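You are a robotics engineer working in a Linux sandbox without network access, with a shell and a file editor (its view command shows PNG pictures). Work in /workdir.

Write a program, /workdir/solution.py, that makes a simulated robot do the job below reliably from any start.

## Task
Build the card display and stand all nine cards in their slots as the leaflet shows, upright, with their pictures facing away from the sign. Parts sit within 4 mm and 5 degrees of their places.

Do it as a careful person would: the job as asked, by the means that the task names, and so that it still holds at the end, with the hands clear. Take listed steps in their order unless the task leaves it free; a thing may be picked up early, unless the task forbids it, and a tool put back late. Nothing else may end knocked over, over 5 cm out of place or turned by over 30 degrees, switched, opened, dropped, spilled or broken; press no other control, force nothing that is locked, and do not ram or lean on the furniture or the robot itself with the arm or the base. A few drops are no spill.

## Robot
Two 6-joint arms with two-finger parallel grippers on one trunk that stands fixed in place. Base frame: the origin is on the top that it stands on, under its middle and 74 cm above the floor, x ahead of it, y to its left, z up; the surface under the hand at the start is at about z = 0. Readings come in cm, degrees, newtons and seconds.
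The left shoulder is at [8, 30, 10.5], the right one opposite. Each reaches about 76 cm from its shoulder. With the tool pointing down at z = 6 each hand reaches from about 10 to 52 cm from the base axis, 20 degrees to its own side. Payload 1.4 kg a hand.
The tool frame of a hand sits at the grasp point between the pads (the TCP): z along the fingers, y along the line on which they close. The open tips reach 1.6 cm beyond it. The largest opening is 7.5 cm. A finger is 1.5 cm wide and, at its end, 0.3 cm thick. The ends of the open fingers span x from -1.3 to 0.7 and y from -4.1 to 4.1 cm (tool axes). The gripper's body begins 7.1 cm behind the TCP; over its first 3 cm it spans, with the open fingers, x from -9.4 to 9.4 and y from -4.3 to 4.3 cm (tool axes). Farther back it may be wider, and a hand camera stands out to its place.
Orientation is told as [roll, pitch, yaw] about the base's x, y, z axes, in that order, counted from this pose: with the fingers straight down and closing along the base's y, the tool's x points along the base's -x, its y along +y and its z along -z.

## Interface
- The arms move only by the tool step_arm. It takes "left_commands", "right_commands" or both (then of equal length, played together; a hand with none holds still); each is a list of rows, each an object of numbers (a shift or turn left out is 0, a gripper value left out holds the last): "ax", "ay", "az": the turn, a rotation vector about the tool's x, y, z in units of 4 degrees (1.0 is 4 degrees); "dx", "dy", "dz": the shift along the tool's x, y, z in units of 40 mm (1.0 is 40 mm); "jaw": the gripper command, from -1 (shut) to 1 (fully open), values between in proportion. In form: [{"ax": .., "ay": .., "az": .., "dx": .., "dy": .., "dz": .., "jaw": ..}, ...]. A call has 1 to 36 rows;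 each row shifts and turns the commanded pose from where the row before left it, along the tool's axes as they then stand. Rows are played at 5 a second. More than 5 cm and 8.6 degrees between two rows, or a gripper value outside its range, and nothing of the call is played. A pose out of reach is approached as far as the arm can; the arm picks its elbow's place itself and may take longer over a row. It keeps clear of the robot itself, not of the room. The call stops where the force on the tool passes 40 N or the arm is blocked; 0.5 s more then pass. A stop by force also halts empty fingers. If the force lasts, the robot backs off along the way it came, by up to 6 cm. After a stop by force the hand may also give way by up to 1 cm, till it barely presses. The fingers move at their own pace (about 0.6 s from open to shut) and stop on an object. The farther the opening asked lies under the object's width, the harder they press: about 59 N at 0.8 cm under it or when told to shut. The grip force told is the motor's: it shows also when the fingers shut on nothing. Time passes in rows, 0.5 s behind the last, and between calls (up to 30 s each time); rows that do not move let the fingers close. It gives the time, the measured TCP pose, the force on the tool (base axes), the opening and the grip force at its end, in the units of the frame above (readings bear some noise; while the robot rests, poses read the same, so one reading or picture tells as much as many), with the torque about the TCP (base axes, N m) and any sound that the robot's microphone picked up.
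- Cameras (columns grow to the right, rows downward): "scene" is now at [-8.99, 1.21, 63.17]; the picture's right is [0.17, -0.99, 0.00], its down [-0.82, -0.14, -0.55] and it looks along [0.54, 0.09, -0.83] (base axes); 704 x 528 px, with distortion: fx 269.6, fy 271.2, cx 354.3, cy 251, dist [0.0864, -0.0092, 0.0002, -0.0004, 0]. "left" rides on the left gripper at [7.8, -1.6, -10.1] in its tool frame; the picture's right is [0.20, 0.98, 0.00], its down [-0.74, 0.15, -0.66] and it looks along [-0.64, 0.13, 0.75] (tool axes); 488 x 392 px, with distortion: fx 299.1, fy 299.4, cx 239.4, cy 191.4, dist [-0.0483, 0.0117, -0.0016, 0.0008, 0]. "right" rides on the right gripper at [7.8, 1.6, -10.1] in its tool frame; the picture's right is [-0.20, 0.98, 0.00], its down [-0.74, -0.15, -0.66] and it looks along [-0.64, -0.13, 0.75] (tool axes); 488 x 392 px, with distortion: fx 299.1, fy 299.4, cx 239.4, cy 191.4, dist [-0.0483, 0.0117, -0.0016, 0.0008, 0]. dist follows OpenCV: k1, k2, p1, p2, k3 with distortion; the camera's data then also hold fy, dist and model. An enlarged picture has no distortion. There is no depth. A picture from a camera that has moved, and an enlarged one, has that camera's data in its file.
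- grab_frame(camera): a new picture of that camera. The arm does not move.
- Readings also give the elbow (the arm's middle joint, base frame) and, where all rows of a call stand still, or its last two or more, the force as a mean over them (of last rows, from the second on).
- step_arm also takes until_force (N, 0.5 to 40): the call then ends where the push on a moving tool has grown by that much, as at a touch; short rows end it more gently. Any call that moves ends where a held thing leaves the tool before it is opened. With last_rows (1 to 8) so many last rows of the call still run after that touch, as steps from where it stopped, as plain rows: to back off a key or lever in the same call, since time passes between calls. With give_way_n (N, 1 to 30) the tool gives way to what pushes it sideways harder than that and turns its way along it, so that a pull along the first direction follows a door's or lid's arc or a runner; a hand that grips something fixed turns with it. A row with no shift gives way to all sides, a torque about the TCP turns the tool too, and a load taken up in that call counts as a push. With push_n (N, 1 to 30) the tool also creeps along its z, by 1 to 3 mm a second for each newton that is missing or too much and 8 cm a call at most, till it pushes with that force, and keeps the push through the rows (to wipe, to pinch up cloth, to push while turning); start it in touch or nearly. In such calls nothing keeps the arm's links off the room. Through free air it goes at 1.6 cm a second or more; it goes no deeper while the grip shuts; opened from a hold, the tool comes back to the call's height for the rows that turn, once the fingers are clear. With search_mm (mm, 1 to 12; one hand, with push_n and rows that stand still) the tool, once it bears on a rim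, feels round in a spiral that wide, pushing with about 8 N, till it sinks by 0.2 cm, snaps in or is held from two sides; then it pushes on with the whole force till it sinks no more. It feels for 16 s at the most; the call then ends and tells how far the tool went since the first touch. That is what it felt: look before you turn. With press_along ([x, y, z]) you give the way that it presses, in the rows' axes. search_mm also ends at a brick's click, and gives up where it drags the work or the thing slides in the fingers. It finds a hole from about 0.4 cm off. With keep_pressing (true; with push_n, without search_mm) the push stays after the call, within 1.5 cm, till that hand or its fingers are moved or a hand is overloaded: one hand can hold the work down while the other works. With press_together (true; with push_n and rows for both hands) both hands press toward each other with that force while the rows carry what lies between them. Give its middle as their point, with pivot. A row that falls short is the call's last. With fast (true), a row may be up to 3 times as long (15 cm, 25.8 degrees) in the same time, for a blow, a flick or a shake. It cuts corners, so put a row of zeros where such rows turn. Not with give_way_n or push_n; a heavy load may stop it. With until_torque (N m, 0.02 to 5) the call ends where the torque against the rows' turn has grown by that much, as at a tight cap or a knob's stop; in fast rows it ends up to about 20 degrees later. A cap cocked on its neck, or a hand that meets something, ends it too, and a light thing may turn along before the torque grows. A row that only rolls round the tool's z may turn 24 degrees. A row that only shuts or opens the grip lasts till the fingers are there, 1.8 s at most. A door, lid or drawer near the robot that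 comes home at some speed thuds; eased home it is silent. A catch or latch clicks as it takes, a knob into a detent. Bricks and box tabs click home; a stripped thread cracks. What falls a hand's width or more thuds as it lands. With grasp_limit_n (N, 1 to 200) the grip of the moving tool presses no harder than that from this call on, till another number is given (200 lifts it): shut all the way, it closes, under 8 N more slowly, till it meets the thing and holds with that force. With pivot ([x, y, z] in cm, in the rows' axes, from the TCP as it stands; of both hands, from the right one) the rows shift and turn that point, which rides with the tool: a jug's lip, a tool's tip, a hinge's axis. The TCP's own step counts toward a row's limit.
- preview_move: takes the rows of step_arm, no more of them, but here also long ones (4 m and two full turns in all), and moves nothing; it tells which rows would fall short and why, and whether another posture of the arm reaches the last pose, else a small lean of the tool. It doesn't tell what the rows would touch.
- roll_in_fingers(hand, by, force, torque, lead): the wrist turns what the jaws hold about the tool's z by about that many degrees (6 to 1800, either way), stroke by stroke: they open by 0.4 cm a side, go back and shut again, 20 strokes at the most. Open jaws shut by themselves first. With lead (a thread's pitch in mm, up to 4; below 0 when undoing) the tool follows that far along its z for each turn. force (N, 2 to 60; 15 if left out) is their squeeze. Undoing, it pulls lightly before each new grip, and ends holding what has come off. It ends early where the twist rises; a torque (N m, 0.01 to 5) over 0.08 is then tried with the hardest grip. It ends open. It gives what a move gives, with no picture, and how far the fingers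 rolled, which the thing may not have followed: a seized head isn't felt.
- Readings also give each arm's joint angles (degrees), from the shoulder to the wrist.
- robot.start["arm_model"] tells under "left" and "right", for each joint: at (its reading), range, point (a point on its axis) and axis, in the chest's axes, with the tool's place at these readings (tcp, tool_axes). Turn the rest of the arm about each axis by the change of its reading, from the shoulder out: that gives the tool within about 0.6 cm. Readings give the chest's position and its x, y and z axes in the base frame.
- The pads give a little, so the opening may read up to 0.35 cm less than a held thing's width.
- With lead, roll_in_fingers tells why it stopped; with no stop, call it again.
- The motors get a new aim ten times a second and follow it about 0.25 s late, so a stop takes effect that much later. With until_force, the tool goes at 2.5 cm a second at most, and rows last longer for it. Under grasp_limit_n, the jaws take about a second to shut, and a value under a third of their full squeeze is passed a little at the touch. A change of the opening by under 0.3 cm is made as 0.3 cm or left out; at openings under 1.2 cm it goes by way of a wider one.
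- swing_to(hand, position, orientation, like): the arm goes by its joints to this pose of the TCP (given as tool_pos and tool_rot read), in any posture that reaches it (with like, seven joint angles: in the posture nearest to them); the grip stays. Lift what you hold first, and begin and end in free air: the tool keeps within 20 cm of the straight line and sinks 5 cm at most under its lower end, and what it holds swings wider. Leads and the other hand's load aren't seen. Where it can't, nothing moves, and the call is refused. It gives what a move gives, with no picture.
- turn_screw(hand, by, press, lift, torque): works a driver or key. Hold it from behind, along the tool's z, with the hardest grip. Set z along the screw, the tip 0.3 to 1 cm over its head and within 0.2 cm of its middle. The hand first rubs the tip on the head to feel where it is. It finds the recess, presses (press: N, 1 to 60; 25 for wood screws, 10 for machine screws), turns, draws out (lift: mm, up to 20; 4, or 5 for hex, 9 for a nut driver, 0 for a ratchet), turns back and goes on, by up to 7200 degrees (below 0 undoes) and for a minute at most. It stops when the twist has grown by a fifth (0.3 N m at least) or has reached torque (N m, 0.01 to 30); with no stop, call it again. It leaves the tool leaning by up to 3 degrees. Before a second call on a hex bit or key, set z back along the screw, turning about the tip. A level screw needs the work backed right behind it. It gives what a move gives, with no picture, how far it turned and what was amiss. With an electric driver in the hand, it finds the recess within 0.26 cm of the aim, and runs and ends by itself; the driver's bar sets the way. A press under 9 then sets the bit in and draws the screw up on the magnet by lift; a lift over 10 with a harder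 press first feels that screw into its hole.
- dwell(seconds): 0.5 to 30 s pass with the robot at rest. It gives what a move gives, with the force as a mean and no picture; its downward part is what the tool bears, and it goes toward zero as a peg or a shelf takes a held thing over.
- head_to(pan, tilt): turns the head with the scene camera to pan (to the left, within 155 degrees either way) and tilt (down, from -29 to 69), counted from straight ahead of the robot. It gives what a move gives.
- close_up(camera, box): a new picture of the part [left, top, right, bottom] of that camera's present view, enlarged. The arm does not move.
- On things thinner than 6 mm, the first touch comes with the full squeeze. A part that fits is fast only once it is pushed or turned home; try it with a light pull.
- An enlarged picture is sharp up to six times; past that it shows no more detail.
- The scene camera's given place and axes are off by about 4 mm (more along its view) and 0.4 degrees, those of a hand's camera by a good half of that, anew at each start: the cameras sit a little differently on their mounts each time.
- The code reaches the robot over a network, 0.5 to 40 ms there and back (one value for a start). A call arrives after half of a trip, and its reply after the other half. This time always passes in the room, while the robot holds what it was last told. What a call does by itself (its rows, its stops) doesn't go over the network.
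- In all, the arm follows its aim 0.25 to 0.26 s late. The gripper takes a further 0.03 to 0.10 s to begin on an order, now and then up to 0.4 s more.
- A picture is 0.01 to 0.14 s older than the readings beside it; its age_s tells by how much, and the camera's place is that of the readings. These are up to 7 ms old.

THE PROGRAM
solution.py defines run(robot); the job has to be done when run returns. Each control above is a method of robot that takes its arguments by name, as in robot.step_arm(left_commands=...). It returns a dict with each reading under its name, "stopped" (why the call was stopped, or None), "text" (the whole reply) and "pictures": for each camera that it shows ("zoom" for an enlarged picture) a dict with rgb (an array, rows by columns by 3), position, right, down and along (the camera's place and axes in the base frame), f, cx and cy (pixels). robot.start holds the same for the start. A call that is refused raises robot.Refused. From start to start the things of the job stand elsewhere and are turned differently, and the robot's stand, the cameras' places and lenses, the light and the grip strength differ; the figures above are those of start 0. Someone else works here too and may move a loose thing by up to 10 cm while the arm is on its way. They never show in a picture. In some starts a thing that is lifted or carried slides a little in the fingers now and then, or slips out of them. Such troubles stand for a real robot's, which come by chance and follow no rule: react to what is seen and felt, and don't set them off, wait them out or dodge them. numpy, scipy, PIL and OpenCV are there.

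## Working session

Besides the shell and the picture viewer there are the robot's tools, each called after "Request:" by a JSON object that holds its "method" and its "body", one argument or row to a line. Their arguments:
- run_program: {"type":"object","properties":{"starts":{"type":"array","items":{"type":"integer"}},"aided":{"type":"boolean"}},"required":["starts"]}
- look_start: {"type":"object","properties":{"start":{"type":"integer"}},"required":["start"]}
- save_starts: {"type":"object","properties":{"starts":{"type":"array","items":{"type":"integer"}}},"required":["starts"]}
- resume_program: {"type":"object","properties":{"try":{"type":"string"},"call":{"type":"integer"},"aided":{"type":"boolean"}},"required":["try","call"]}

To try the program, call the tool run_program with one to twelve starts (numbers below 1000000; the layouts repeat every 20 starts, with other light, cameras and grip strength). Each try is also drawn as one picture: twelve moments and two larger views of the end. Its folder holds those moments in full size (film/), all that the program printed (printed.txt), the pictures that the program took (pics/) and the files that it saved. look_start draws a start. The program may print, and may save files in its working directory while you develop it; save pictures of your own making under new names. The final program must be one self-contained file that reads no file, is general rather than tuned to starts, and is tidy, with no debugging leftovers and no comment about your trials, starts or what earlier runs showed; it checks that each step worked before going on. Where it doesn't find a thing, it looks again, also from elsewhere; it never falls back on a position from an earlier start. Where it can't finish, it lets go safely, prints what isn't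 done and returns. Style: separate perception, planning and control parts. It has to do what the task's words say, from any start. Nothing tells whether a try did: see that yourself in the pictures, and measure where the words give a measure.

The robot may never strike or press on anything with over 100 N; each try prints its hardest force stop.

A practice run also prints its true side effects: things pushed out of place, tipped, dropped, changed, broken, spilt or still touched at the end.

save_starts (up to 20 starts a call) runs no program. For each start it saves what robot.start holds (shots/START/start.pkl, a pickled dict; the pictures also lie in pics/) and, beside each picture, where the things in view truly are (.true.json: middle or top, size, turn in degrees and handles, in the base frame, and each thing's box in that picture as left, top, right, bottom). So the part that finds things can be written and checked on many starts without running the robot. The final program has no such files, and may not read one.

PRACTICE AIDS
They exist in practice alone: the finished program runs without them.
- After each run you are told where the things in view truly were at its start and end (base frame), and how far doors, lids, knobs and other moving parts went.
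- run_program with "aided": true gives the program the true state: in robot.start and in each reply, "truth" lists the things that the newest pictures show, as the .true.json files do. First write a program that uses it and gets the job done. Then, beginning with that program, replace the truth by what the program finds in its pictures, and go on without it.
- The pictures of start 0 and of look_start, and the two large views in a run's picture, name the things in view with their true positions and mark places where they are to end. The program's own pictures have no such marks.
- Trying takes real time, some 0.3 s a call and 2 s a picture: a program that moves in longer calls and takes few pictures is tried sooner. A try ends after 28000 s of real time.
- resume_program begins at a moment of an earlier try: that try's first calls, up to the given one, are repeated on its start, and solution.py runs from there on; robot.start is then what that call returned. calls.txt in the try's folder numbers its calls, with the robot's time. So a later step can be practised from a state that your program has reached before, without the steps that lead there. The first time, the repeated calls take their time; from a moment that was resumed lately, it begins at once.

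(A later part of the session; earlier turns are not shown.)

```bash
cd /workdir && sed -n 1,300p src/40_perception.py
```

```text
# ======================================================================================
# Perception
# ======================================================================================

def spread(tilt, yaw, across, up):
    """Standard deviations of a pose: degrees about x and y, and z; cm along x and y, and z."""
    return np.array([tilt * DEG, tilt * DEG, yaw * DEG, across, across, up])


class Frame:
    """A pose relative to a parent, with six unknowns in the filter."""

    def __init__(self, world, name, parent, local, shape=None):
        self.name, self.parent, self.local, self.shape = name, parent, local, shape
        self.known = True
        self.depth = 0.0        # how deep a part stands in what holds it
        self.width = 0.0        # how thick it is where it was last gripped
        self.unknowns = slice(6 * len(world.frames), 6 * len(world.frames) + 6)
        world.frames.append(self)

    def pose(self):
        return self.parent.pose() @ self.local if self.parent else self.local

    def twists(self):
        """The world twist that each unknown gives to this frame."""
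        return adjoint(self.pose())

    def nudge(self, change):
        self.local = self.local @ pose(change[3:], change[:3])

    def lineage(self):
        return [self] + (self.parent.lineage() if self.parent else [])


class Joints(Frame):
    """Six errors of an arm's joint readings. Several of these add up in one arm."""

    def __init__(self, world, name, parent, arm):
        super().__init__(world, name, parent, np.zeros(6))
        self.arm = arm

    def pose(self):
        return self.arm.true_tool(self.arm.joints)

    def twists(self):
        _, points, axes = self.arm.chain.links(self.arm.joints + self.arm.offsets())
        return adjoint(self.arm.mount.pose()) @ np.vstack([axes.T, np.cross(points, axes).T]) * DEG

    def nudge(self, change):
        self.local = self.local + change


class ArmModel:
    """Where an arm truly is, given its readings."""

    def __init__(self, world, start, hand):
        self.world, self.hand, self.chain = world, hand, Chain(start, hand)
        read = read_pose(start[hand + "_tool_pos"], start[hand + "_tool_rot"])
        self.joints, self.opening = self.chain.solve(read), OPEN
        self.given_camera = inverse(read) @ camera_pose(start["pictures"][hand])
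        self.lens, self.balance = Lens(start["pictures"][hand]), np.ones(3)
        self.links = link_balls(np.sign(self.given_camera[1, 3]))
        self.mount = world.add(hand + " mount", None, np.eye(4), spread(0.5, 0.01, 1.8, 0.8))
        self.zeros = Joints(world, hand + " zeros", self.mount, self)
        self.tool = Joints(world, hand + " play", self.zeros, self)
        world.doubt(self.zeros, np.array([1, 1, 1.2, 3.5, 3, 3]))
        world.doubt(self.tool, JOINT_PLAY)
        self.camera = world.add(hand + " camera", self.tool, self.given_camera, spread(0.2, 0.2, 0.17, 0.3))

    def offsets(self):
        return self.zeros.local + self.tool.local

    def true_tool(self, joints):
        return self.mount.local @ self.chain.tool(joints + self.offsets())

    def solve(self, tool):
        """The readings that bring the tool truly to this pose."""
        return self.chain.solve(inverse(self.mount.local) @ tool) - self.offsets()

    def held(self):
        return next((frame for frame in self.world.frames if frame.shape and frame.parent is self.tool), None)

    def load(self):
        """Points on what the arm carries, in its tool's frame."""
        part = self.held()
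        return transform(part.local, part.shape.skin) if part else None

    def moved_to(self, joints):
        """The part of the error that changes with posture is forgotten as the arm moves on."""
        way = np.abs(joints - self.joints).max()
        self.joints = joints
        if way > 0.15:
            keep = 0.97 * np.exp(-way / 30)
            self.tool.local = self.tool.local * keep
            self.world.fade(self.tool, keep, JOINT_PLAY)

    def balls(self, joints, opening):
        """Balls (x, y, z, radius) in the world that cover the arm; the fingers' come last."""
        frames = self.chain.links(joints + self.offsets())[0]
        parts = self.links + [finger_balls(opening)]
        centres = np.concatenate([transform(self.mount.local @ frame, part[:, :3])
                                  for frame, part in zip(frames + frames[-1:], parts)], -2)
        return centres, np.concatenate(parts)[:, 3]

    def finger_planes(self):
        """The fingers and the plate behind them as convex solids in the tool frame."""
        solids = []
        for side in (-1, 1):
            corners = [(x, side * (self.opening / 2 + out), z) for z, *edges in FINGER_OUTLINE[::5]
                       for x in edges for out in (0, finger_thickness(z))]
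            solids.append(np.unique(ConvexHull(corners).equations.round(6), axis=0))
        plate = [(x, y, z) for x in (-9.6, 1.5) for y in (-7, 7) for z in (-10, -6.4)]
        return solids + [np.unique(ConvexHull(plate).equations.round(6), axis=0)]


JOINT_PLAY = np.array([0.06, 0.08, 0.1, 0.12, 0.12, 0.15])
MOST_FRAMES = 32


class World:
    """All frames, and one covariance over their unknowns."""

    def __init__(self, start):
        self.frames = []
        self.covariance = np.zeros((6 * MOST_FRAMES, 6 * MOST_FRAMES))
        self.arms = {hand: ArmModel(self, start, hand) for hand in ("left", "right")}

    def add(self, name, parent, local, deviations, shape=None):
        frame = Frame(self, name, parent, local, shape)
        self.doubt(frame, deviations)
        return frame

    def things(self):
        return [frame for frame in self.frames if frame.shape and all(member.known for member in frame.lineage())]

    def tools(self):
        return [arm.tool for arm in self.arms.values()]

    def roots(self):
        """The things that stand on the table or are held."""
        return [thing for thing in self.things() if not (thing.parent and thing.parent.shape)]

    def family(self, root):
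        return [frame for frame in self.frames if frame.shape and frame.known | (frame is root) and root in frame.lineage()]

    def doubt(self, frame, deviations):
        """Forget what was learnt about a frame."""
        self.fade(frame, 0.0, deviations)

    def fade(self, frame, keep, deviations):
        self.covariance[frame.unknowns] *= keep
        self.covariance[:, frame.unknowns] *= keep
        self.loosen(frame, deviations * np.sqrt(1 - keep * keep))

    def loosen(self, frame, deviations, about=np.eye(4)):
        """Allow for a motion that was not seen, along and about the axes of a pose within the frame."""
        modes = adjoint(about) * deviations
        self.covariance[frame.unknowns, frame.unknowns] += modes @ modes.T

    def attach(self, frame, parent, local, deviations):
        frame.parent, frame.local = parent, local
        self.doubt(frame, deviations)

    def relabel(self, frame, turn):
        """Give a symmetric thing's frame another of its equal poses."""
        frame.local, change = frame.local @ turn, adjoint(inverse(turn))
        self.covariance[frame.unknowns] = change @ self.covariance[frame.unknowns]
        self.covariance[:, frame.unknowns] = self.covariance[:, frame.unknowns] @ change.T

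    def twists(self, frame):
        result = np.zeros((6, len(self.covariance)))
        for member in frame.lineage():
            result[:, member.unknowns] = member.twists()
        return result

    def errors(self, frame, reference, where, tolerances):
        """Rows that turn the unknowns into a frame's error relative to another, at a pose and in tolerances."""
        return adjoint(inverse(where)) @ (self.twists(frame) - self.twists(reference)) / tolerances[:, None]

    def doubt_of(self, errors):
        """The standard deviation of these errors in the worst direction."""
        return np.sqrt(np.linalg.eigvalsh(errors @ self.covariance @ errors.T)[-1])

    def snapshot(self):
        return [frame.local for frame in self.frames], self.covariance.copy()

    def restore(self, snapshot, change=None):
        for frame, local in zip(self.frames, snapshot[0]):
            frame.local = local
            if change is not None:
                frame.nudge(change[frame.unknowns])
        self.covariance = snapshot[1].copy()

    def boxes(self, things):
        """The things' boxes, as world poses and half sizes."""
        return (np.concatenate([thing.pose() @ thing.shape.boxes for thing in things] + [np.zeros((0, 4, 4))]),
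                np.concatenate([thing.shape.halves for thing in things] + [np.zeros((0, 3))]))


def camera_pose(picture):
    result = from_axes(*(np.array(picture[key], float) for key in ("right", "down", "along", "position")))
    return pose(result[:3, 3], turn_of(result))


class Lens:
    def __init__(self, picture):
        self.focal = np.array([picture["f"], picture.get("fy", picture["f"])])
        self.centre = np.array([picture["cx"], picture["cy"]])
        self.distortion = np.array(picture.get("dist", np.zeros(5)))
        self.size = np.array(picture["rgb"].shape[1::-1])

    def project(self, points):
        """Pixels of points in the camera's frame; far outside for those behind it."""
        depth = points[..., 2:]
        flat = np.where(depth > 1, points[..., :2] / np.maximum(depth, 1), 9.0)
        k1, k2, p1, p2, _ = self.distortion
        x, y = flat[..., 0], flat[..., 1]
        r2 = np.minimum(x * x + y * y, 2.0)
        gain = 1 + r2 * (k1 + r2 * k2)
        bent = np.stack([x * gain + 2 * p1 * x * y + p2 * (r2 + 2 * x * x),
                         y * gain + 2 * p2 * x * y + p1 * (r2 + 2 * y * y)], -1)
        return self.centre + self.focal * bent

    def inside(self, pixels, border=3):
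        return np.all((pixels > border) & (pixels < self.size - 1 - border), -1)


def chroma(rgb):
    """Colour apart from brightness."""
    rgb = np.asarray(rgb, np.float32) + 8
    total = rgb.sum(-1)
    return np.stack([(rgb[..., 0] - rgb[..., 1]) / total, (rgb[..., 1] - rgb[..., 2]) / total], -1)


def likeness(rgb, paints):
    """From 0 to 1: how much these colours look like the paints with these numbers."""
    wanted = np.array(list(COLOURS.values()), np.float32)[paints]
    reference = chroma(wanted)
    tolerance = 0.035 + 0.22 * np.linalg.norm(reference, axis=-1)
    off = np.linalg.norm(chroma(rgb) - reference, axis=-1) / tolerance
    brighter = np.log((rgb.sum(-1) + 24) / (wanted.sum(-1) + 24))
    return np.exp(-0.5 * (off ** 2 + (np.maximum(np.abs(brighter + 0.1) - 0.5, 0) / 0.25) ** 2))


SHARPEST, MOST_ZOOM = 0.033, 6.0       # the shapes are not exact enough for fewer cm to a pixel


class Sight(Lens):
    """What a hand camera would show of these points, enlarged as far as they allow."""

    def __init__(self, arm, points=None):
        lens, self.camera, self.box = arm.lens, arm.camera, None
        self.focal, self.centre, self.distortion, self.size = lens.focal, lens.centre, lens.distortion, lens.size
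        if points is None:
            return
        seen = transform(inverse(arm.camera.pose()), points)
        pixels = np.clip(lens.project(seen), 0, lens.size - 1)
        zoom = min((lens.size / (np.ptp(pixels, axis=0) * 1.15 + 16)).min(), MOST_ZOOM,
                   seen[:, 2].mean() / lens.focal[0] / SHARPEST)
        if zoom > 1.2:
            half = lens.size / zoom / 2
            middle = np.clip((pixels.min(0) + pixels.max(0)) / 2, half, lens.size - half)
            self.box = [int(edge) for edge in np.r_[middle - half, middle + half]]
            self.focal, self.centre = lens.focal * zoom, (lens.centre - self.box[:2]) * zoom


class View(Lens):
    """One picture of a hand camera."""

    def __init__(self, world, arm, picture):
        super().__init__(picture)
        self.camera = arm.camera
        self.rgb = cv2.GaussianBlur(picture["rgb"].astype(np.float32), (0, 0), 0.7) * np.float32(arm.balance)
        pixels = np.stack(np.meshgrid(*(np.arange(4, size + 8, 8) for size in self.size), indexing="ij"), -1)
        rays = np.c_[(pixels.reshape(-1, 2) - self.centre) / self.focal, np.ones(pixels.size // 2)]
        self.rays, self.cells = rays, pixels.shape[:2]
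        self.blocked = hidden_by_arms(world, self.camera, transform(self.camera.pose(), 40 * rays)).reshape(self.cells)

    def covered_by(self, world, things):
        camera, (poses, halves) = self.camera.pose(), world.boxes(things)
        far = transform(camera, 200 * self.rays)
        return hidden_by_boxes(camera[:3, 3], far, poses, halves + 0.3).any(1).reshape(self.cells)

    def shows(self, pixels, covered=False):
        cells = (np.clip(pixels, 0, self.size - 1) / 8).astype(int)
        return self.inside(pixels) & ~(self.blocked | covered)[cells[..., 0], cells[..., 1]]

    def colours(self, pixels):
        if not pixels.size:
            return np.zeros(pixels.shape[:-1] + (3,), np.float32)
        pixels = np.clip(pixels, -9, 2000).astype(np.float32)
        return cv2.remap(self.rgb, pixels[..., 0], pixels[..., 1], cv2.INTER_LINEAR, borderMode=cv2.BORDER_REPLICATE)


def hidden_by_boxes(eye, points, poses, halves):
    """For each point and box: does the box lie between the eye and the point?"""
    to_box = inverse(poses)
    origin, way = transform(to_box, eye[None]), (points - eye) @ np.swapaxes(to_box[:, :3, :3], 1, 2)
    way = np.where(np.abs(way) < 1e-9, 1e-9, way)
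```

```bash
cd /workdir && sed -n 300,600p src/40_perception.py
```

```text
    way = np.where(np.abs(way) < 1e-9, 1e-9, way)
    a, b = (-halves[:, None] - origin) / way, (halves[:, None] - origin) / way
    near, far = np.minimum(a, b).max(-1), np.maximum(a, b).min(-1)
    return ((near < far) & (near < 1) & (far > 0)).T


def hidden_by_planes(eye, points, planes, margin):
    height, rate = planes[:, :3] @ eye + planes[:, 3] - margin, (points - eye) @ planes[:, :3].T
    crossing = -height / np.where(np.abs(rate) < 1e-9, 1e-9, rate)
    near, far = np.where(rate < 0, crossing, 0).max(1), np.where(rate >= 0, crossing, 1).min(1)
    return near < np.minimum(far, 1)


def hidden_by_balls(eye, points, centres, radii):
    way = points - eye
    length = np.linalg.norm(way, axis=1, keepdims=True)
    along = np.clip(way / length @ (centres - eye).T, 0, length)
    across = np.sum((centres - eye) ** 2, 1) - 2 * along * (way / length @ (centres - eye).T) + along ** 2
    return (across < radii ** 2).any(1)


def hidden_by_arms(world, camera, points):
    eye, hidden = camera.pose()[:3, 3], np.zeros(len(points), bool)
    for arm in world.arms.values():
        to_tool = inverse(arm.tool.pose())
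        for planes in arm.finger_planes()[:3 if camera is arm.camera else 2]:
            hidden |= hidden_by_planes(transform(to_tool, eye[None])[0], transform(to_tool, points), planes, 0.2)
        centres, radii = arm.balls(arm.joints, arm.opening)
        count = 6 + 8 + 4 if camera is arm.camera else sum(map(len, arm.links))
        hidden |= hidden_by_balls(eye, points, centres[:count], radii[:count] + 0.2)
    return hidden


def outline_edges(shape, eye):
    """The edges of a shape, and the outlines of its round pieces as seen from the eye."""
    edges = [shape.edges]
    for x, y, bottom, top, radius, top_radius in shape.tubes:
        towards = (eye - (x, y, 0)) * (1, 1, 0)
        share = min(radius / np.linalg.norm(towards), 0.9)
        for side in (-1, 1):
            out = share * unit(towards) + side * np.sqrt(1 - share ** 2) * np.cross(Z, unit(towards))
            a, b = (x, y, bottom) + radius * out, (x, y, top) + top_radius * out
            edges.append(np.r_[a, b, unit(out + 0.05 * unit(towards)), unit(out - 0.05 * unit(towards)),
                               PAINTS.index(shape.paint), -1, 1][None])
    return np.vstack(edges)


class Samples:
    """Points on the edges that a view should show, each with a direction across its edge.

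    That direction points into the part along an outline, and to the brighter face along a
    crease or the rim of a hole (signed). Pixels, rates and weights are filled in by place().
    """

    def __init__(self, world, view, things, spacing):
        self.view, self.things = view, things
        camera = view.camera.pose()
        rows = [self.on_thing(thing, camera, spacing) for thing in things]
        self.owner = np.repeat(np.arange(len(things)), [len(row) for row in rows])
        self.rows = np.vstack(rows)
        self.place(world)
        keep = view.inside(self.pixels) & ~hidden_by_arms(world, view.camera, self.points)
        blockers = world.things()
        poses, halves = world.boxes(blockers)
        box_owner = np.repeat(np.arange(len(blockers)), [len(b.shape.boxes) for b in blockers])
        owner = np.array([blockers.index(thing) for thing in things])[self.owner[keep]]
        own = owner[:, None] == box_owner
        nearer = self.points[keep] + 0.3 * unit(camera[:3, 3] - self.points[keep])
        keep[keep] = ~((hidden_by_boxes(camera[:3, 3], self.lifted[keep], poses, halves) & own)
                       | (hidden_by_boxes(camera[:3, 3], nearer, poses, halves + 0.06) & ~own)).any(1)
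        self.rows, self.owner = self.rows[keep], self.owner[keep]
        self.paint, self.signed, self.weight = self.rows[:, 12].astype(int), self.rows[:, 13] > 0, self.rows[:, 14]
        self.place(world)

    def on_thing(self, thing, camera, spacing):
        to_camera = inverse(camera) @ thing.pose()
        eye = inverse(to_camera)[:3, 3]
        edges = outline_edges(thing.shape, eye)
        edges = edges[edges[:, 14] > 0]
        depth = np.maximum(transform(to_camera, (edges[:, :3] + edges[:, 3:6]) / 2)[:, 2], 6)
        sight = unit(eye - (edges[:, :3] + edges[:, 3:6]) / 2)
        pixels = np.linalg.norm(np.cross(edges[:, 3:6] - edges[:, :3], sight), axis=1) * self.view.focal[0] / depth
        counts = np.where(pixels > 3, np.ceil(pixels / np.maximum(spacing, np.sqrt(pixels) / 2)), 0).astype(int)
        share = np.concatenate([(np.arange(count) + 0.5) / count for count in counts] + [[]])
        edges = np.repeat(edges, counts, 0)
        a, b, face, other, paint, hole, weight = np.split(edges, [3, 6, 9, 12, 13, 14], 1)
        points = a + share[:, None] * (b - a)
        sight = unit(eye - points)
        facing, other_facing = (np.sum(sight * f, 1, keepdims=True) for f in (face, other))
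        crease = (np.minimum(facing, other_facing) > 0.05) & (hole == 0)
        up = thing.pose()[2, :3]
        brighter = (face - other) @ up[:, None]
        signed = (crease & (np.abs(brighter) > 0.6)) | (hole == 1)
        shaded = np.where((brighter > 0) | (hole > 0), other, face)
        inward = np.where(crease | (hole > 0), -shaded, -unit(face + other))
        weight = weight * np.where(crease & ~signed, 0.3, 1.0)
        seen = np.where(hole > 0, facing > 0.15, np.maximum(facing, other_facing) > 0)[:, 0]
        lift = np.where(hole > 0, 0.02 * face, np.where(hole < 0, 0.14, 0.02) * (face + other))
        return np.c_[points, unit(b - a), inward, lift, paint, signed, weight][seen]

    def place(self, world):
        """Where the samples fall in the picture, and how the unknowns shift them across their edges."""
        poses = np.array([thing.pose() for thing in self.things])[self.owner]
        self.points, along, inward, lift = (np.einsum("nij,nj->ni", poses[:, :3, :3], self.rows[:, k:k + 3])
                                            for k in (0, 3, 6, 9))
        self.points += poses[:, :3, 3]
        self.lifted = self.points + lift
        to_camera = inverse(self.view.camera.pose())
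        self.pixels = self.view.project(transform(to_camera, self.points))
        slopes = np.stack([self.view.project(transform(to_camera, self.points + 0.01 * axis)) - self.pixels
                           for axis in (X, Y, Z)], -1) / 0.01
        self.along = unit(np.einsum("nij,nj->ni", slopes, along))
        across = self.along[:, ::-1] * (1, -1)
        self.across = across * np.where(np.einsum("ni,nij,nj->n", across, slopes, inward) < 0, -1, 1)[:, None]
        gradient = np.einsum("ni,nij->nj", self.across, slopes)
        self.per_twist = np.c_[np.cross(self.points, gradient), gradient]

    def rates(self, world):
        camera = world.twists(self.view.camera)
        result = np.zeros((len(self.rows), camera.shape[1]))
        for number, thing in enumerate(self.things):
            result[self.owner == number] = self.per_twist[self.owner == number] @ (world.twists(thing) - camera)
        return result

    def profiles(self, reach, step):
        """Offsets across the edges, the contrast there, and how much it looks like the edge sought."""
        extra = round(2 / step)
        offsets = np.arange(-round(reach / step) - extra, round(reach / step) + extra + 1) * step
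        track = self.pixels[:, None] + offsets[:, None] * self.across[:, None]
        colours = sum(self.view.colours(track + k * self.along[:, None]) for k in (-1.2, 0, 1.2)) / 3
        half = extra // 2
        inner, outer = colours[:, extra + half:-extra + half], colours[:, extra - half:-extra - half]
        change = inner - outer
        contrast = np.where(self.signed[:, None], change.mean(-1), np.sqrt((change ** 2).mean(-1)))
        level = np.sqrt((inner + outer).mean(-1) / 2 + 20)
        match = likeness(colours[:, 2 * extra:], self.paint[:, None])
        strength = np.tanh(np.maximum(contrast, 0) / (1.3 * level)) * (0.3 + 0.7 * match)
        return offsets[extra:-extra], contrast, strength * self.view.inside(track[:, extra:-extra], 1)

    def candidates(self, reach):
        """For each sample the edges nearby, to a fraction of a pixel, and their strengths."""
        offsets, contrast, strength = self.profiles(reach, 0.5)
        before, here, after = contrast[:, :-2], contrast[:, 1:-1], contrast[:, 2:]
        peak = (here > before) & (here >= after)
        fraction = 0.5 * (before - after) / np.minimum(before - 2 * here + after, -1e-6)
        return offsets[1:-1] + 0.5 * np.where(peak, fraction, 0), np.where(peak, strength[:, 1:-1], 0)


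def search_modes(samples, rates, state, reach, random):
    """Try many states, in ever closer rounds, for the one that lays the samples on edges."""
    offsets, _, strength = samples.profiles(reach, 1.0)
    chosen = random.permutation(len(rates))[:260]
    rates, strength, weight = rates[chosen], strength[chosen], samples.weight[chosen]
    rows, best = np.arange(len(chosen)), np.zeros((1, rates.shape[1]))
    for width, blur in ((0.45, 0.16), (0.25, 0.1), (0.12, 0.06), (0.06, 0.03), (0.03, 0.0), (0.015, 0.0)):
        blur = max(1.0, blur * reach)
        cone = -0.5 * np.abs(np.arange(-int(2 * blur), int(2 * blur) + 1)) / blur
        field = np.maximum(ndimage.grey_dilation(strength, structure=0.7 * cone[None]), 0) - 0.5 * strength.mean()
        scatter = np.linalg.inv(np.eye(rates.shape[1]) / 2 + rates.T @ rates / len(rates) / (width * reach) ** 2)
        tries = np.repeat(best, 2400 // len(best), 0)
        steps = random.standard_normal(tries.shape) * random.uniform(0.15, 0.8, (len(tries), 1))
        tries = np.vstack([best, tries + steps @ np.linalg.cholesky(scatter).T])
        columns = np.clip(np.rint(tries @ rates.T - offsets[0]), 0, len(offsets) - 1).astype(int)
        score = field[rows, columns] @ weight / weight.sum() - 0.004 * np.sum((tries + state) ** 2, 1)
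        best = tries[np.argsort(-score)[:12]]
    return best[0]


def refine_modes(samples, rates, state, tolerances):
    """Robust least squares on the nearest edges. Gives the step and the information gained."""
    offsets, strength = samples.candidates(2 + 2 * tolerances[0])
    rows, step = np.arange(len(rates)), np.zeros(rates.shape[1])
    trust = samples.weight * min(1.0, 70 / samples.weight.sum()) / 0.35 ** 2
    for tolerance in np.repeat(tolerances, 2):
        misses = offsets - (rates @ step)[:, None]
        merit = strength / (1 + (misses / tolerance) ** 2) ** 2
        nearest = merit.argmax(1)
        weight = trust * merit[rows, nearest]
        information = rates.T @ (rates * weight[:, None])
        step += np.linalg.solve(information + np.eye(len(step)),
                                rates.T @ (weight * misses[rows, nearest]) - state - step)
    return step, information


class Fit:
    """How well each thing's edges were found in a view."""

    def __init__(self, samples, surprise):
        offsets, strength = samples.candidates(2.0)
        found = np.minimum((strength * (np.abs(offsets) < 1.0)).max(1, initial=0) / 0.5, 1)
        sure = samples.weight * (samples.weight > 0.4)
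        self.total, self.overall = sure.sum(), (sure * found).sum() / max(sure.sum(), 1e-6)
        self.good = self.total >= 12 and self.overall > 0.55 and surprise < 6
        self.matches = {}
        for number, thing in enumerate(samples.things):
            weights = sure * ((samples.owner == number) | (thing.parent not in samples.things))
            if weights.sum() >= 12:
                self.matches[thing] = self.good * (weights @ found) / weights.sum()


def fit_view(world, view, things, seed=0):
    """Correct the world by the edges of these things in a view; leave it alone if they aren't found."""
    random, before = np.random.default_rng(seed), world.snapshot()
    samples = Samples(world, view, things, 5.0)
    if len(samples.rows) < 12:
        return Fit(samples, 0.0)
    values, vectors = np.linalg.eigh(world.covariance)
    root = vectors * np.sqrt(np.maximum(values, 0))
    _, sizes, modes = np.linalg.svd(samples.rates(world) @ root / np.sqrt(len(samples.rows)), full_matrices=False)
    modes = root @ modes[:max(1, np.sum(sizes > 0.01))].T
    state, reach = np.zeros(modes.shape[1]), min(3.5 * np.linalg.norm(sizes), 45.0)
    while reach > 2.5:
        state += search_modes(samples, samples.rates(world) @ modes, state, reach + 2, random)
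        world.restore(before, modes @ state)
        samples, reach = Samples(world, view, things, 5.0), reach / 3 if reach > 14 else 0
        if len(samples.rows) < 12:
            world.restore(before)
            return Fit(samples, 0.0)
    for tolerances in ((2.5, 1.6), (1.2, 0.8)):
        step, information = refine_modes(samples, samples.rates(world) @ modes, state, tolerances)
        state += step
        world.restore(before, modes @ state)
        samples.place(world)
    fit = Fit(samples, np.sqrt(max(state @ state - len(state), 0)))
    if fit.good:
        world.covariance -= modes @ (np.eye(len(state)) - np.linalg.inv(np.eye(len(state)) + information)) @ modes.T
    else:
        world.restore(before)
    return fit



SEARCH_X, SEARCH_Y = np.arange(-10.0, 105.0), np.arange(-80.0, 60.0)


def colour_search(world, view, root, things, count):
    """Where on the table the colours in a view suggest these things, kept as they are about their root."""
    to_camera, to_root = inverse(view.camera.pose()), inverse(root.pose())
    spots = np.vstack([np.c_[transform(to_root @ thing.pose(), thing.shape.spots[:, :3]), thing.shape.spots[:, 3:]]
                       for thing in things])
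    spots[:, 2] = np.round(spots[:, 2])
    cells = np.stack(np.meshgrid(SEARCH_X, SEARCH_Y, indexing="ij"), -1).reshape(-1, 2)
    others = [thing for thing in world.things() if thing not in things]
    covered = {paint: view.covered_by(world, [thing for thing in others
                                              if likeness(np.array(COLOURS[thing.shape.paint]), int(paint)) > 0.03])
               for paint in np.unique(spots[:, 3])}
    maps = {}
    for height, paint in np.unique(spots[:, 2:4], axis=0):
        pixels = view.project(transform(to_camera, np.c_[cells, np.full(len(cells), height)]))
        shown = view.shows(pixels, covered[paint])
        match = np.zeros(len(cells), np.float32)
        match[shown] = likeness(view.colours(pixels[None, shown])[0], int(paint)) - 0.3
        match = cv2.dilate(match.reshape(len(SEARCH_X), -1), np.ones((2, 2))) if height > 5 else match
        maps[height, paint] = np.pad(match.reshape(len(SEARCH_X), -1), 40)
    yaws = np.arange(0, 360, 5) * DEG
    scores = np.zeros((len(yaws), len(SEARCH_X), len(SEARCH_Y)), np.float32)
    for score, yaw in zip(scores, yaws):
        steps = np.rint(transform(pose(turn=yaw * Z), spots[:, :3])[:, :2]).astype(int) + 40
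        for (i, j), (height, paint, weight) in zip(steps, spots[:, 2:]):
            score += weight * maps[height, paint][i:i + len(SEARCH_X), j:j + len(SEARCH_Y)]
    scores = ndimage.gaussian_filter(scores, 0.6, mode="wrap") / (0.7 * np.maximum(spots[:, 4], 0).sum())
    peaks = np.argwhere((scores == ndimage.maximum_filter(scores, (7, 5, 5), mode="wrap")) & (scores > 0.12))
    peaks = peaks[np.argsort(-scores[tuple(peaks.T)])[:count]]
    return [(pose((SEARCH_X[i], SEARCH_Y[j], root.pose()[2, 3]), yaws[k] * Z), scores[k, i, j]) for k, i, j in peaks]


def best_fit(world, view, thing, guesses, deviations, least=0.6):
    """Try a thing at each of these local poses, and keep the one that fits the view best, if any does."""
    before, things = world.snapshot(), world.family(thing)
    best, best_state, best_merit = None, before, 0.0
    for guess in guesses:
        thing.local = guess
        world.loosen(thing, deviations)
        fit = fit_view(world, view, things)
        merit = fit.total * (fit.overall - 0.45)
        if fit.good and fit.total > 40 and fit.overall > least and merit > best_merit:
            best, best_state, best_merit = fit, world.snapshot(), merit
        world.restore(before)
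    world.restore(best_state)
    return best


def locate(world, view, thing, count=4):
    """Look for a thing that may be anywhere on the table. Gives its fit, if it is found."""
    guesses = colour_search(world, view, thing, world.family(thing), count)
    before, parent, known = world.snapshot(), thing.parent, thing.known
    thing.known = True
    world.attach(thing, None, thing.pose(), np.zeros(6))
    fit = best_fit(world, view, thing, [guess for guess, score in guesses if score > 0.6 * guesses[0][1]],
                   spread(0.7 if thing.name == "leaflet" else 0.03, 3.5, 1.2, 0.03))
    if fit and fit.total > 60:
        return fit
    thing.parent, thing.known = parent, known
    world.restore(before)
    return None
```

```bash
cd /workdir && cat src/50_planning.py | sed -n 1,260p
```

```text
# ======================================================================================
# Planning
# ======================================================================================

LEVERS = np.array([1.0, 1.0, 0.8, 0.5, 0.4, 0.3])     # about how many cm a degree of each joint sweeps
TRUNK = balls((0, 0, 0), (-4, 0, 60), 16, 5.5)
TRAVEL_GAP, LEAST_GAP, LEAST_SLACK = 1.3, 0.15, 1.5

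# Gaps to the leaflet, and what they count as. It is known less exactly than the rest, so more room is
# kept where there is some; where there is none, the room that the arms' models allow in excess is given up.
LEAFLET_GAPS = (-20.0, -0.8, 0.1, 0.9, 2.0, 200.0), (-19.0, 0.13, 0.25, 0.55, 1.3, 199.0)


class Room:
    """All that one arm has to keep clear of."""

    def __init__(self, world, arm, ignore=(), other_arm=True):
        self.arm = arm
        things = [thing for thing in world.things() if thing not in ignore and arm.tool not in thing.lineage()]
        self.poses, self.halves = world.boxes(things)
        self.of_leaflet = np.repeat([t.name == "leaflet" for t in things], [len(t.shape.boxes) for t in things]) > 0
        feet = [balls(each.chain.foot * (1, 1, 0.3), each.chain.foot, 2, 6.0) for each in world.arms.values()]
        self.rounds = np.vstack([TRUNK] + feet)
        for each in world.arms.values():
            if each is not arm and other_arm:
                self.add_arm(each, each.joints, each.opening)

    def add_arm(self, arm, joints, opening):
        centres, radii = arm.balls(joints, opening)
        count = sum(map(len, arm.links))
        keep = (np.arange(len(radii)) < count) | (np.arange(len(radii)) % 2 == 0)
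        rows = np.concatenate([centres, np.broadcast_to(radii[:, None] + 1.2, centres.shape[:-1] + (1,))], -1)
        self.rounds = np.vstack([self.rounds, rows[..., keep, :].reshape(-1, 4)])

    def distances(self, centres, radii, rounds=True):
        """How far each ball is from the nearest thing, or from the table top."""
        points = centres.reshape(-1, 3).astype(np.float32)
        result, to_leaflet = points[:, 2].copy(), np.zeros(len(points), np.float32)
        to_box = inverse(self.poses).astype(np.float32)
        turns, shifts = to_box[:, :3, :3].transpose(2, 1, 0).reshape(3, -1), to_box[:, :3, 3].T.ravel()
        halves, middles = self.halves.T.ravel().astype(np.float32), self.rounds[:, :3].T.astype(np.float32)
        for first in range(0, len(points), 2000):
            some, nearest = points[first:first + 2000], result[first:first + 2000]
            beyond = np.maximum(np.abs(some @ turns + shifts) - halves, 0).reshape(len(some), 3, -1)
            squares = np.einsum("nik,nik->nk", beyond, beyond)
            to_leaflet[first:first + 2000] = np.sqrt(squares[:, self.of_leaflet].min(1, initial=1e4))
            squares[:, self.of_leaflet] = 1e4
            np.minimum(nearest, np.sqrt(squares.min(1, initial=1e4)), out=nearest)
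            if rounds:
                squares = (some * some).sum(1)[:, None] - 2 * some @ middles + (middles * middles).sum(0)
                np.minimum(nearest, (np.sqrt(np.abs(squares)) - self.rounds[:, 3].astype(np.float32)).min(1), out=nearest)
        gaps, leaflet_gaps = (each.reshape(centres.shape[:-1]) - radii for each in (result, to_leaflet))
        return np.minimum(gaps, np.interp(leaflet_gaps, *LEAFLET_GAPS))

    def gaps(self, joints, opening, load=None):
        """The arm's least distance from everything in each posture, with the part that it carries."""
        if not len(joints):
            return np.zeros(0)
        centres, radii = self.arm.balls(joints, opening)
        upper = len(self.arm.links[0])
        hand = sum(map(len, self.arm.links[:3]))
        radii = radii + np.where(np.arange(len(radii)) < hand, 0.6, 0.0)
        if load is not None:
            centres = np.concatenate([centres, transform(self.arm.true_tool(joints), load)], -2)
            radii = np.r_[radii, np.full(len(load), 0.15)]
        folded = np.linalg.norm(centres[:, hand:, None] - centres[:, None, :upper], axis=-1).min(-1)
        return np.minimum.reduce([self.distances(centres[:, upper:], radii[upper:]).min(-1),
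                                  self.distances(centres[:, :upper], radii[:upper], rounds=False).min(-1),
                                  (folded - radii[hand:] - radii[0]).min(-1)])


def close_to_home(arm, postures):
    """Walls are not modelled, so the hand goes no farther out than the work itself makes it."""
    tools = arm.true_tool(postures)
    return np.linalg.norm(tools[..., :2, 3] - arm.chain.foot[:2], axis=-1) < 56


def joint_line(a, b, step):
    return line(a, b, 2 + int(np.linalg.norm((b - a) * LEVERS) / step))


class Router:
    """Finds a way through the room from one posture to another."""

    def __init__(self, room, opening, load, random):
        self.room, self.opening, self.load, self.random = room, opening, load, random

    def reach(self, a, b):
        """The last free posture on the line from a to b. The gap asked for narrows towards the way's ends."""
        postures = joint_line(a, b, 1.2)
        from_ends = np.linalg.norm((postures[:, None] - self.ends) * LEVERS, axis=-1)
        wanted = np.minimum(TRAVEL_GAP, (self.end_gaps - 0.1 + 0.12 * from_ends).min(1))
        for first in range(1, len(postures), 12):
            some = slice(first, first + 12)
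            fine = self.room.gaps(postures[some], self.opening, self.load) > wanted[some]
            if not fine.all():
                return postures[max(first + fine.argmin() - 2, 0)]
        return b

    def free(self, a, b):
        return self.reach(a, b) is b

    def route(self, start, goal, tries):
        self.set_ends(start, goal)
        if self.free(start, goal):
            return [start, goal]
        out, back = self.escape(start), self.escape(goal)
        way = self.connect(out[-1], back[-1], tries)
        return way and out[:-1] + way + back[-2::-1]

    def set_ends(self, start, goal):
        self.ends = np.array([start, goal])
        self.end_gaps = self.room.gaps(self.ends, self.opening, self.load)

    def escape(self, posture):
        """Short steps out of a tight place, each to where there is the most room."""
        way, chain = [posture], self.room.arm.chain
        for _ in range(6):
            gap = self.room.gaps(way[-1][None], self.opening, self.load)[0]
            if gap > TRAVEL_GAP:
                break
            steps = unit(self.random.standard_normal((150, 6))) / LEVERS * self.random.uniform(1, 4, (150, 1))
            steps = steps[chain.slack(way[-1] + steps) > min(chain.slack(way[-1]), 2.0)]
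            for share in (0.5, 0.25, 0.75):
                steps = steps[self.room.gaps(way[-1] + share * steps, self.opening, self.load) > gap - 0.05]
            gaps = self.room.gaps(way[-1] + steps, self.opening, self.load)
            if gaps.max(initial=gap) > gap + 0.03:
                way.append(way[-1] + steps[gaps.argmax()])
        return way

    def connect(self, start, goal, tries):
        self.set_ends(start, goal)
        if self.free(start, goal):
            return [start, goal]
        trees, arm = [[(start, None)], [(goal, None)]], self.room.arm
        for attempt in range(tries):
            grown, other = trees[attempt % 2], trees[1 - attempt % 2]
            middle = grown[self.random.integers(len(grown))][0] if attempt % 4 < 2 else (start + goal) / 2
            scatter = self.random.uniform(5, 20 + attempt / 15) * self.random.standard_normal(6) / np.sqrt(LEVERS)
            aim = np.clip(middle + scatter - np.abs(scatter[1]) * np.eye(6)[1], arm.chain.low + 3, arm.chain.high - 3)
            if arm.chain.slack(aim) > 0 and close_to_home(arm, aim):
                reached = self.grow(grown, aim)
                if reached is not None and self.grow(other, reached) is reached:
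                    halves = [self.branch(tree) for tree in trees]
                    return self.shortened(halves[0][::-1] + halves[1][1:])
        return None

    def grow(self, tree, aim):
        nearest = np.linalg.norm((np.array([posture for posture, _ in tree]) - aim) * LEVERS, axis=1).argmin()
        reached = self.reach(tree[nearest][0], aim)
        if reached is not aim and np.linalg.norm((reached - tree[nearest][0]) * LEVERS) < 2:
            return None
        tree.append((reached, nearest))
        return reached

    @staticmethod
    def branch(tree):
        postures, index = [], len(tree) - 1
        while index is not None:
            posture, index = tree[index]
            postures.append(posture)
        return postures

    def shortened(self, way):
        for _ in range(3):
            index = 1
            while index < len(way) - 1:
                before, corner, after = way[index - 1:index + 2]
                if self.free(before, after):
                    del way[index]
                    continue
                pulled = corner + self.random.uniform(0.2, 0.6, 6) * ((before + after) / 2 - corner)
                if self.free(before, pulled) and self.free(pulled, after):
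                    way[index] = pulled
                index += 1
        return way


FINGER_ROOM = 2.0          # how much wider than a part the fingers open
PAD_POINTS = np.array([(x, 0, z) for x in (-0.5, 0.4) for z in (1.3, 0.7, 0.0, -0.7)])
MOUTH_GAP = 0.45           # how far over its mouth a part is aimed before it goes in
TILTS = np.array([0, -7, 7, -14, 14]) * DEG       # a part that lies loose rolls into line with the pads


def finger_opening(width):
    return min(width + FINGER_ROOM, OPEN)


def box_distances(points, poses, halves):
    """How far each point is from the nearest of these boxes."""
    local = np.einsum("kij,...j->...ki", inverse(poses)[:, :3, :3], points) + inverse(poses)[:, :3, 3]
    return np.linalg.norm(np.maximum(np.abs(local) - halves, 0), axis=-1).min(-1)


class Grips:
    """Ways for one arm to hold a part: tool poses in the part's frame, widths, and how good each is."""

    def __init__(self, poses, widths, merits):
        self.poses, self.widths, self.merits = poses, widths, merits

    @classmethod
    def of(cls, arm, shape, poses, widths):
        """Those whose pads lie well on the part while the gripper's body keeps off it."""
        body = arm.links[-1]
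        gaps = (box_distances(transform(poses, body[:, :3]), shape.boxes, shape.halves) - body[:, 3]).min(1)
        overlap = (box_distances(transform(poses, PAD_POINTS), shape.boxes, shape.halves) < 0.02).mean(1)
        twist = shape.weight * np.linalg.norm(np.cross(poses[:, :3, 3] - shape.middle, poses[:, :3, 1]), axis=1) / 100
        return cls(poses, widths, -0.6 * (1 - overlap) - (twist / 0.14) ** 2)[(gaps > 0.7) & (overlap > 0.3)]

    def __len__(self):
        return len(self.poses)

    def __getitem__(self, index):
        return Grips(self.poses[index], self.widths[index], self.merits[index])


class Station:
    """Each grip's worth where a part is taken or left, with the tool's pose and its way off with open fingers."""

    def __init__(self, room, shape, where, depth, grips):
        arm, count = room.arm, len(grips)
        tilts = TILTS if depth == 0 else TILTS[:1]
        rolled = pose(shape.middle, np.outer(tilts, shape.long_axis)) @ pose(-shape.middle)
        turns = (rolled[:, None] @ shape.turns).reshape(-1, 4, 4)
        tools = (where @ turns[:, None] @ grips.poses).reshape(-1, 4, 4)
        widths, rise = np.tile(grips.widths, len(turns)), (depth + MOUTH_GAP) * Z
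        slack = np.minimum(*(arm.chain.slack(arm.solve(each)) for each in (tools, shifted(tools, rise))))
        ranks = np.argsort(np.argsort(-np.minimum(slack, 30).reshape(-1, count), 0), 0).ravel()
        gaps, exits = np.full(len(tools), -9.0), np.zeros((len(tools), 3))
        for width in np.unique(widths):
            chosen = np.flatnonzero((slack > LEAST_SLACK) & (ranks < 12) & (widths == width))
            gaps[chosen], exits[chosen] = self.clearances(room, tools[chosen], width, rise)
        merits = np.where(gaps > LEAST_GAP, -0.4 / np.maximum(gaps, 0.1) - 3.0 / np.clip(slack, 1, 15), -np.inf)
        merits -= np.repeat((tilts / TILTS.max()) ** 2, len(shape.turns) * count)
        best = merits.reshape(-1, count).argmax(0) * count + np.arange(count)
        self.merits, self.tools, self.exits = merits[best], tools[best], exits[best]

    @staticmethod
    def clearances(room, tools, width, rise):
        arm, opening = room.arm, finger_opening(width)
        gaps, exits = room.gaps(arm.solve(tools), opening), np.zeros((len(tools), 3))
        for share in (0.5, 1.0):
            free = gaps > LEAST_GAP
            gaps[free] = np.minimum(gaps[free], room.gaps(arm.solve(shifted(tools[free], share * rise)), width))
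        back, best = -tools[:, :3, 2], np.full(len(tools), -9.0)
        for way in (back, unit(back + Z), unit(back * (1, 1, 0.1)), unit(back * (1, 1, 0) + 3 * Z)):
            postures = [arm.solve(shifted(tools, length * way)) for length in (2, 4)]
            open_to_try = np.flatnonzero((gaps > LEAST_GAP) & (best < 0.8) & (arm.chain.slack(postures[1]) > LEAST_SLACK))
            rating = np.minimum(*(room.gaps(each[open_to_try], opening) for each in postures))
            better = rating > best[open_to_try] + 0.1
            exits[open_to_try[better]], best[open_to_try[better]] = way[open_to_try[better]], rating[better]
        return np.minimum(gaps, best + 0.1), exits


def straight_way(room, tool, direction, least, most, opening, load=None):
    """Postures along a straight line: this far at least, and on while there is room."""
    lengths = np.linspace(0, most, 2 + int(most / 0.5))
    postures = room.arm.solve(shifted(tool, np.outer(lengths, direction)))
```

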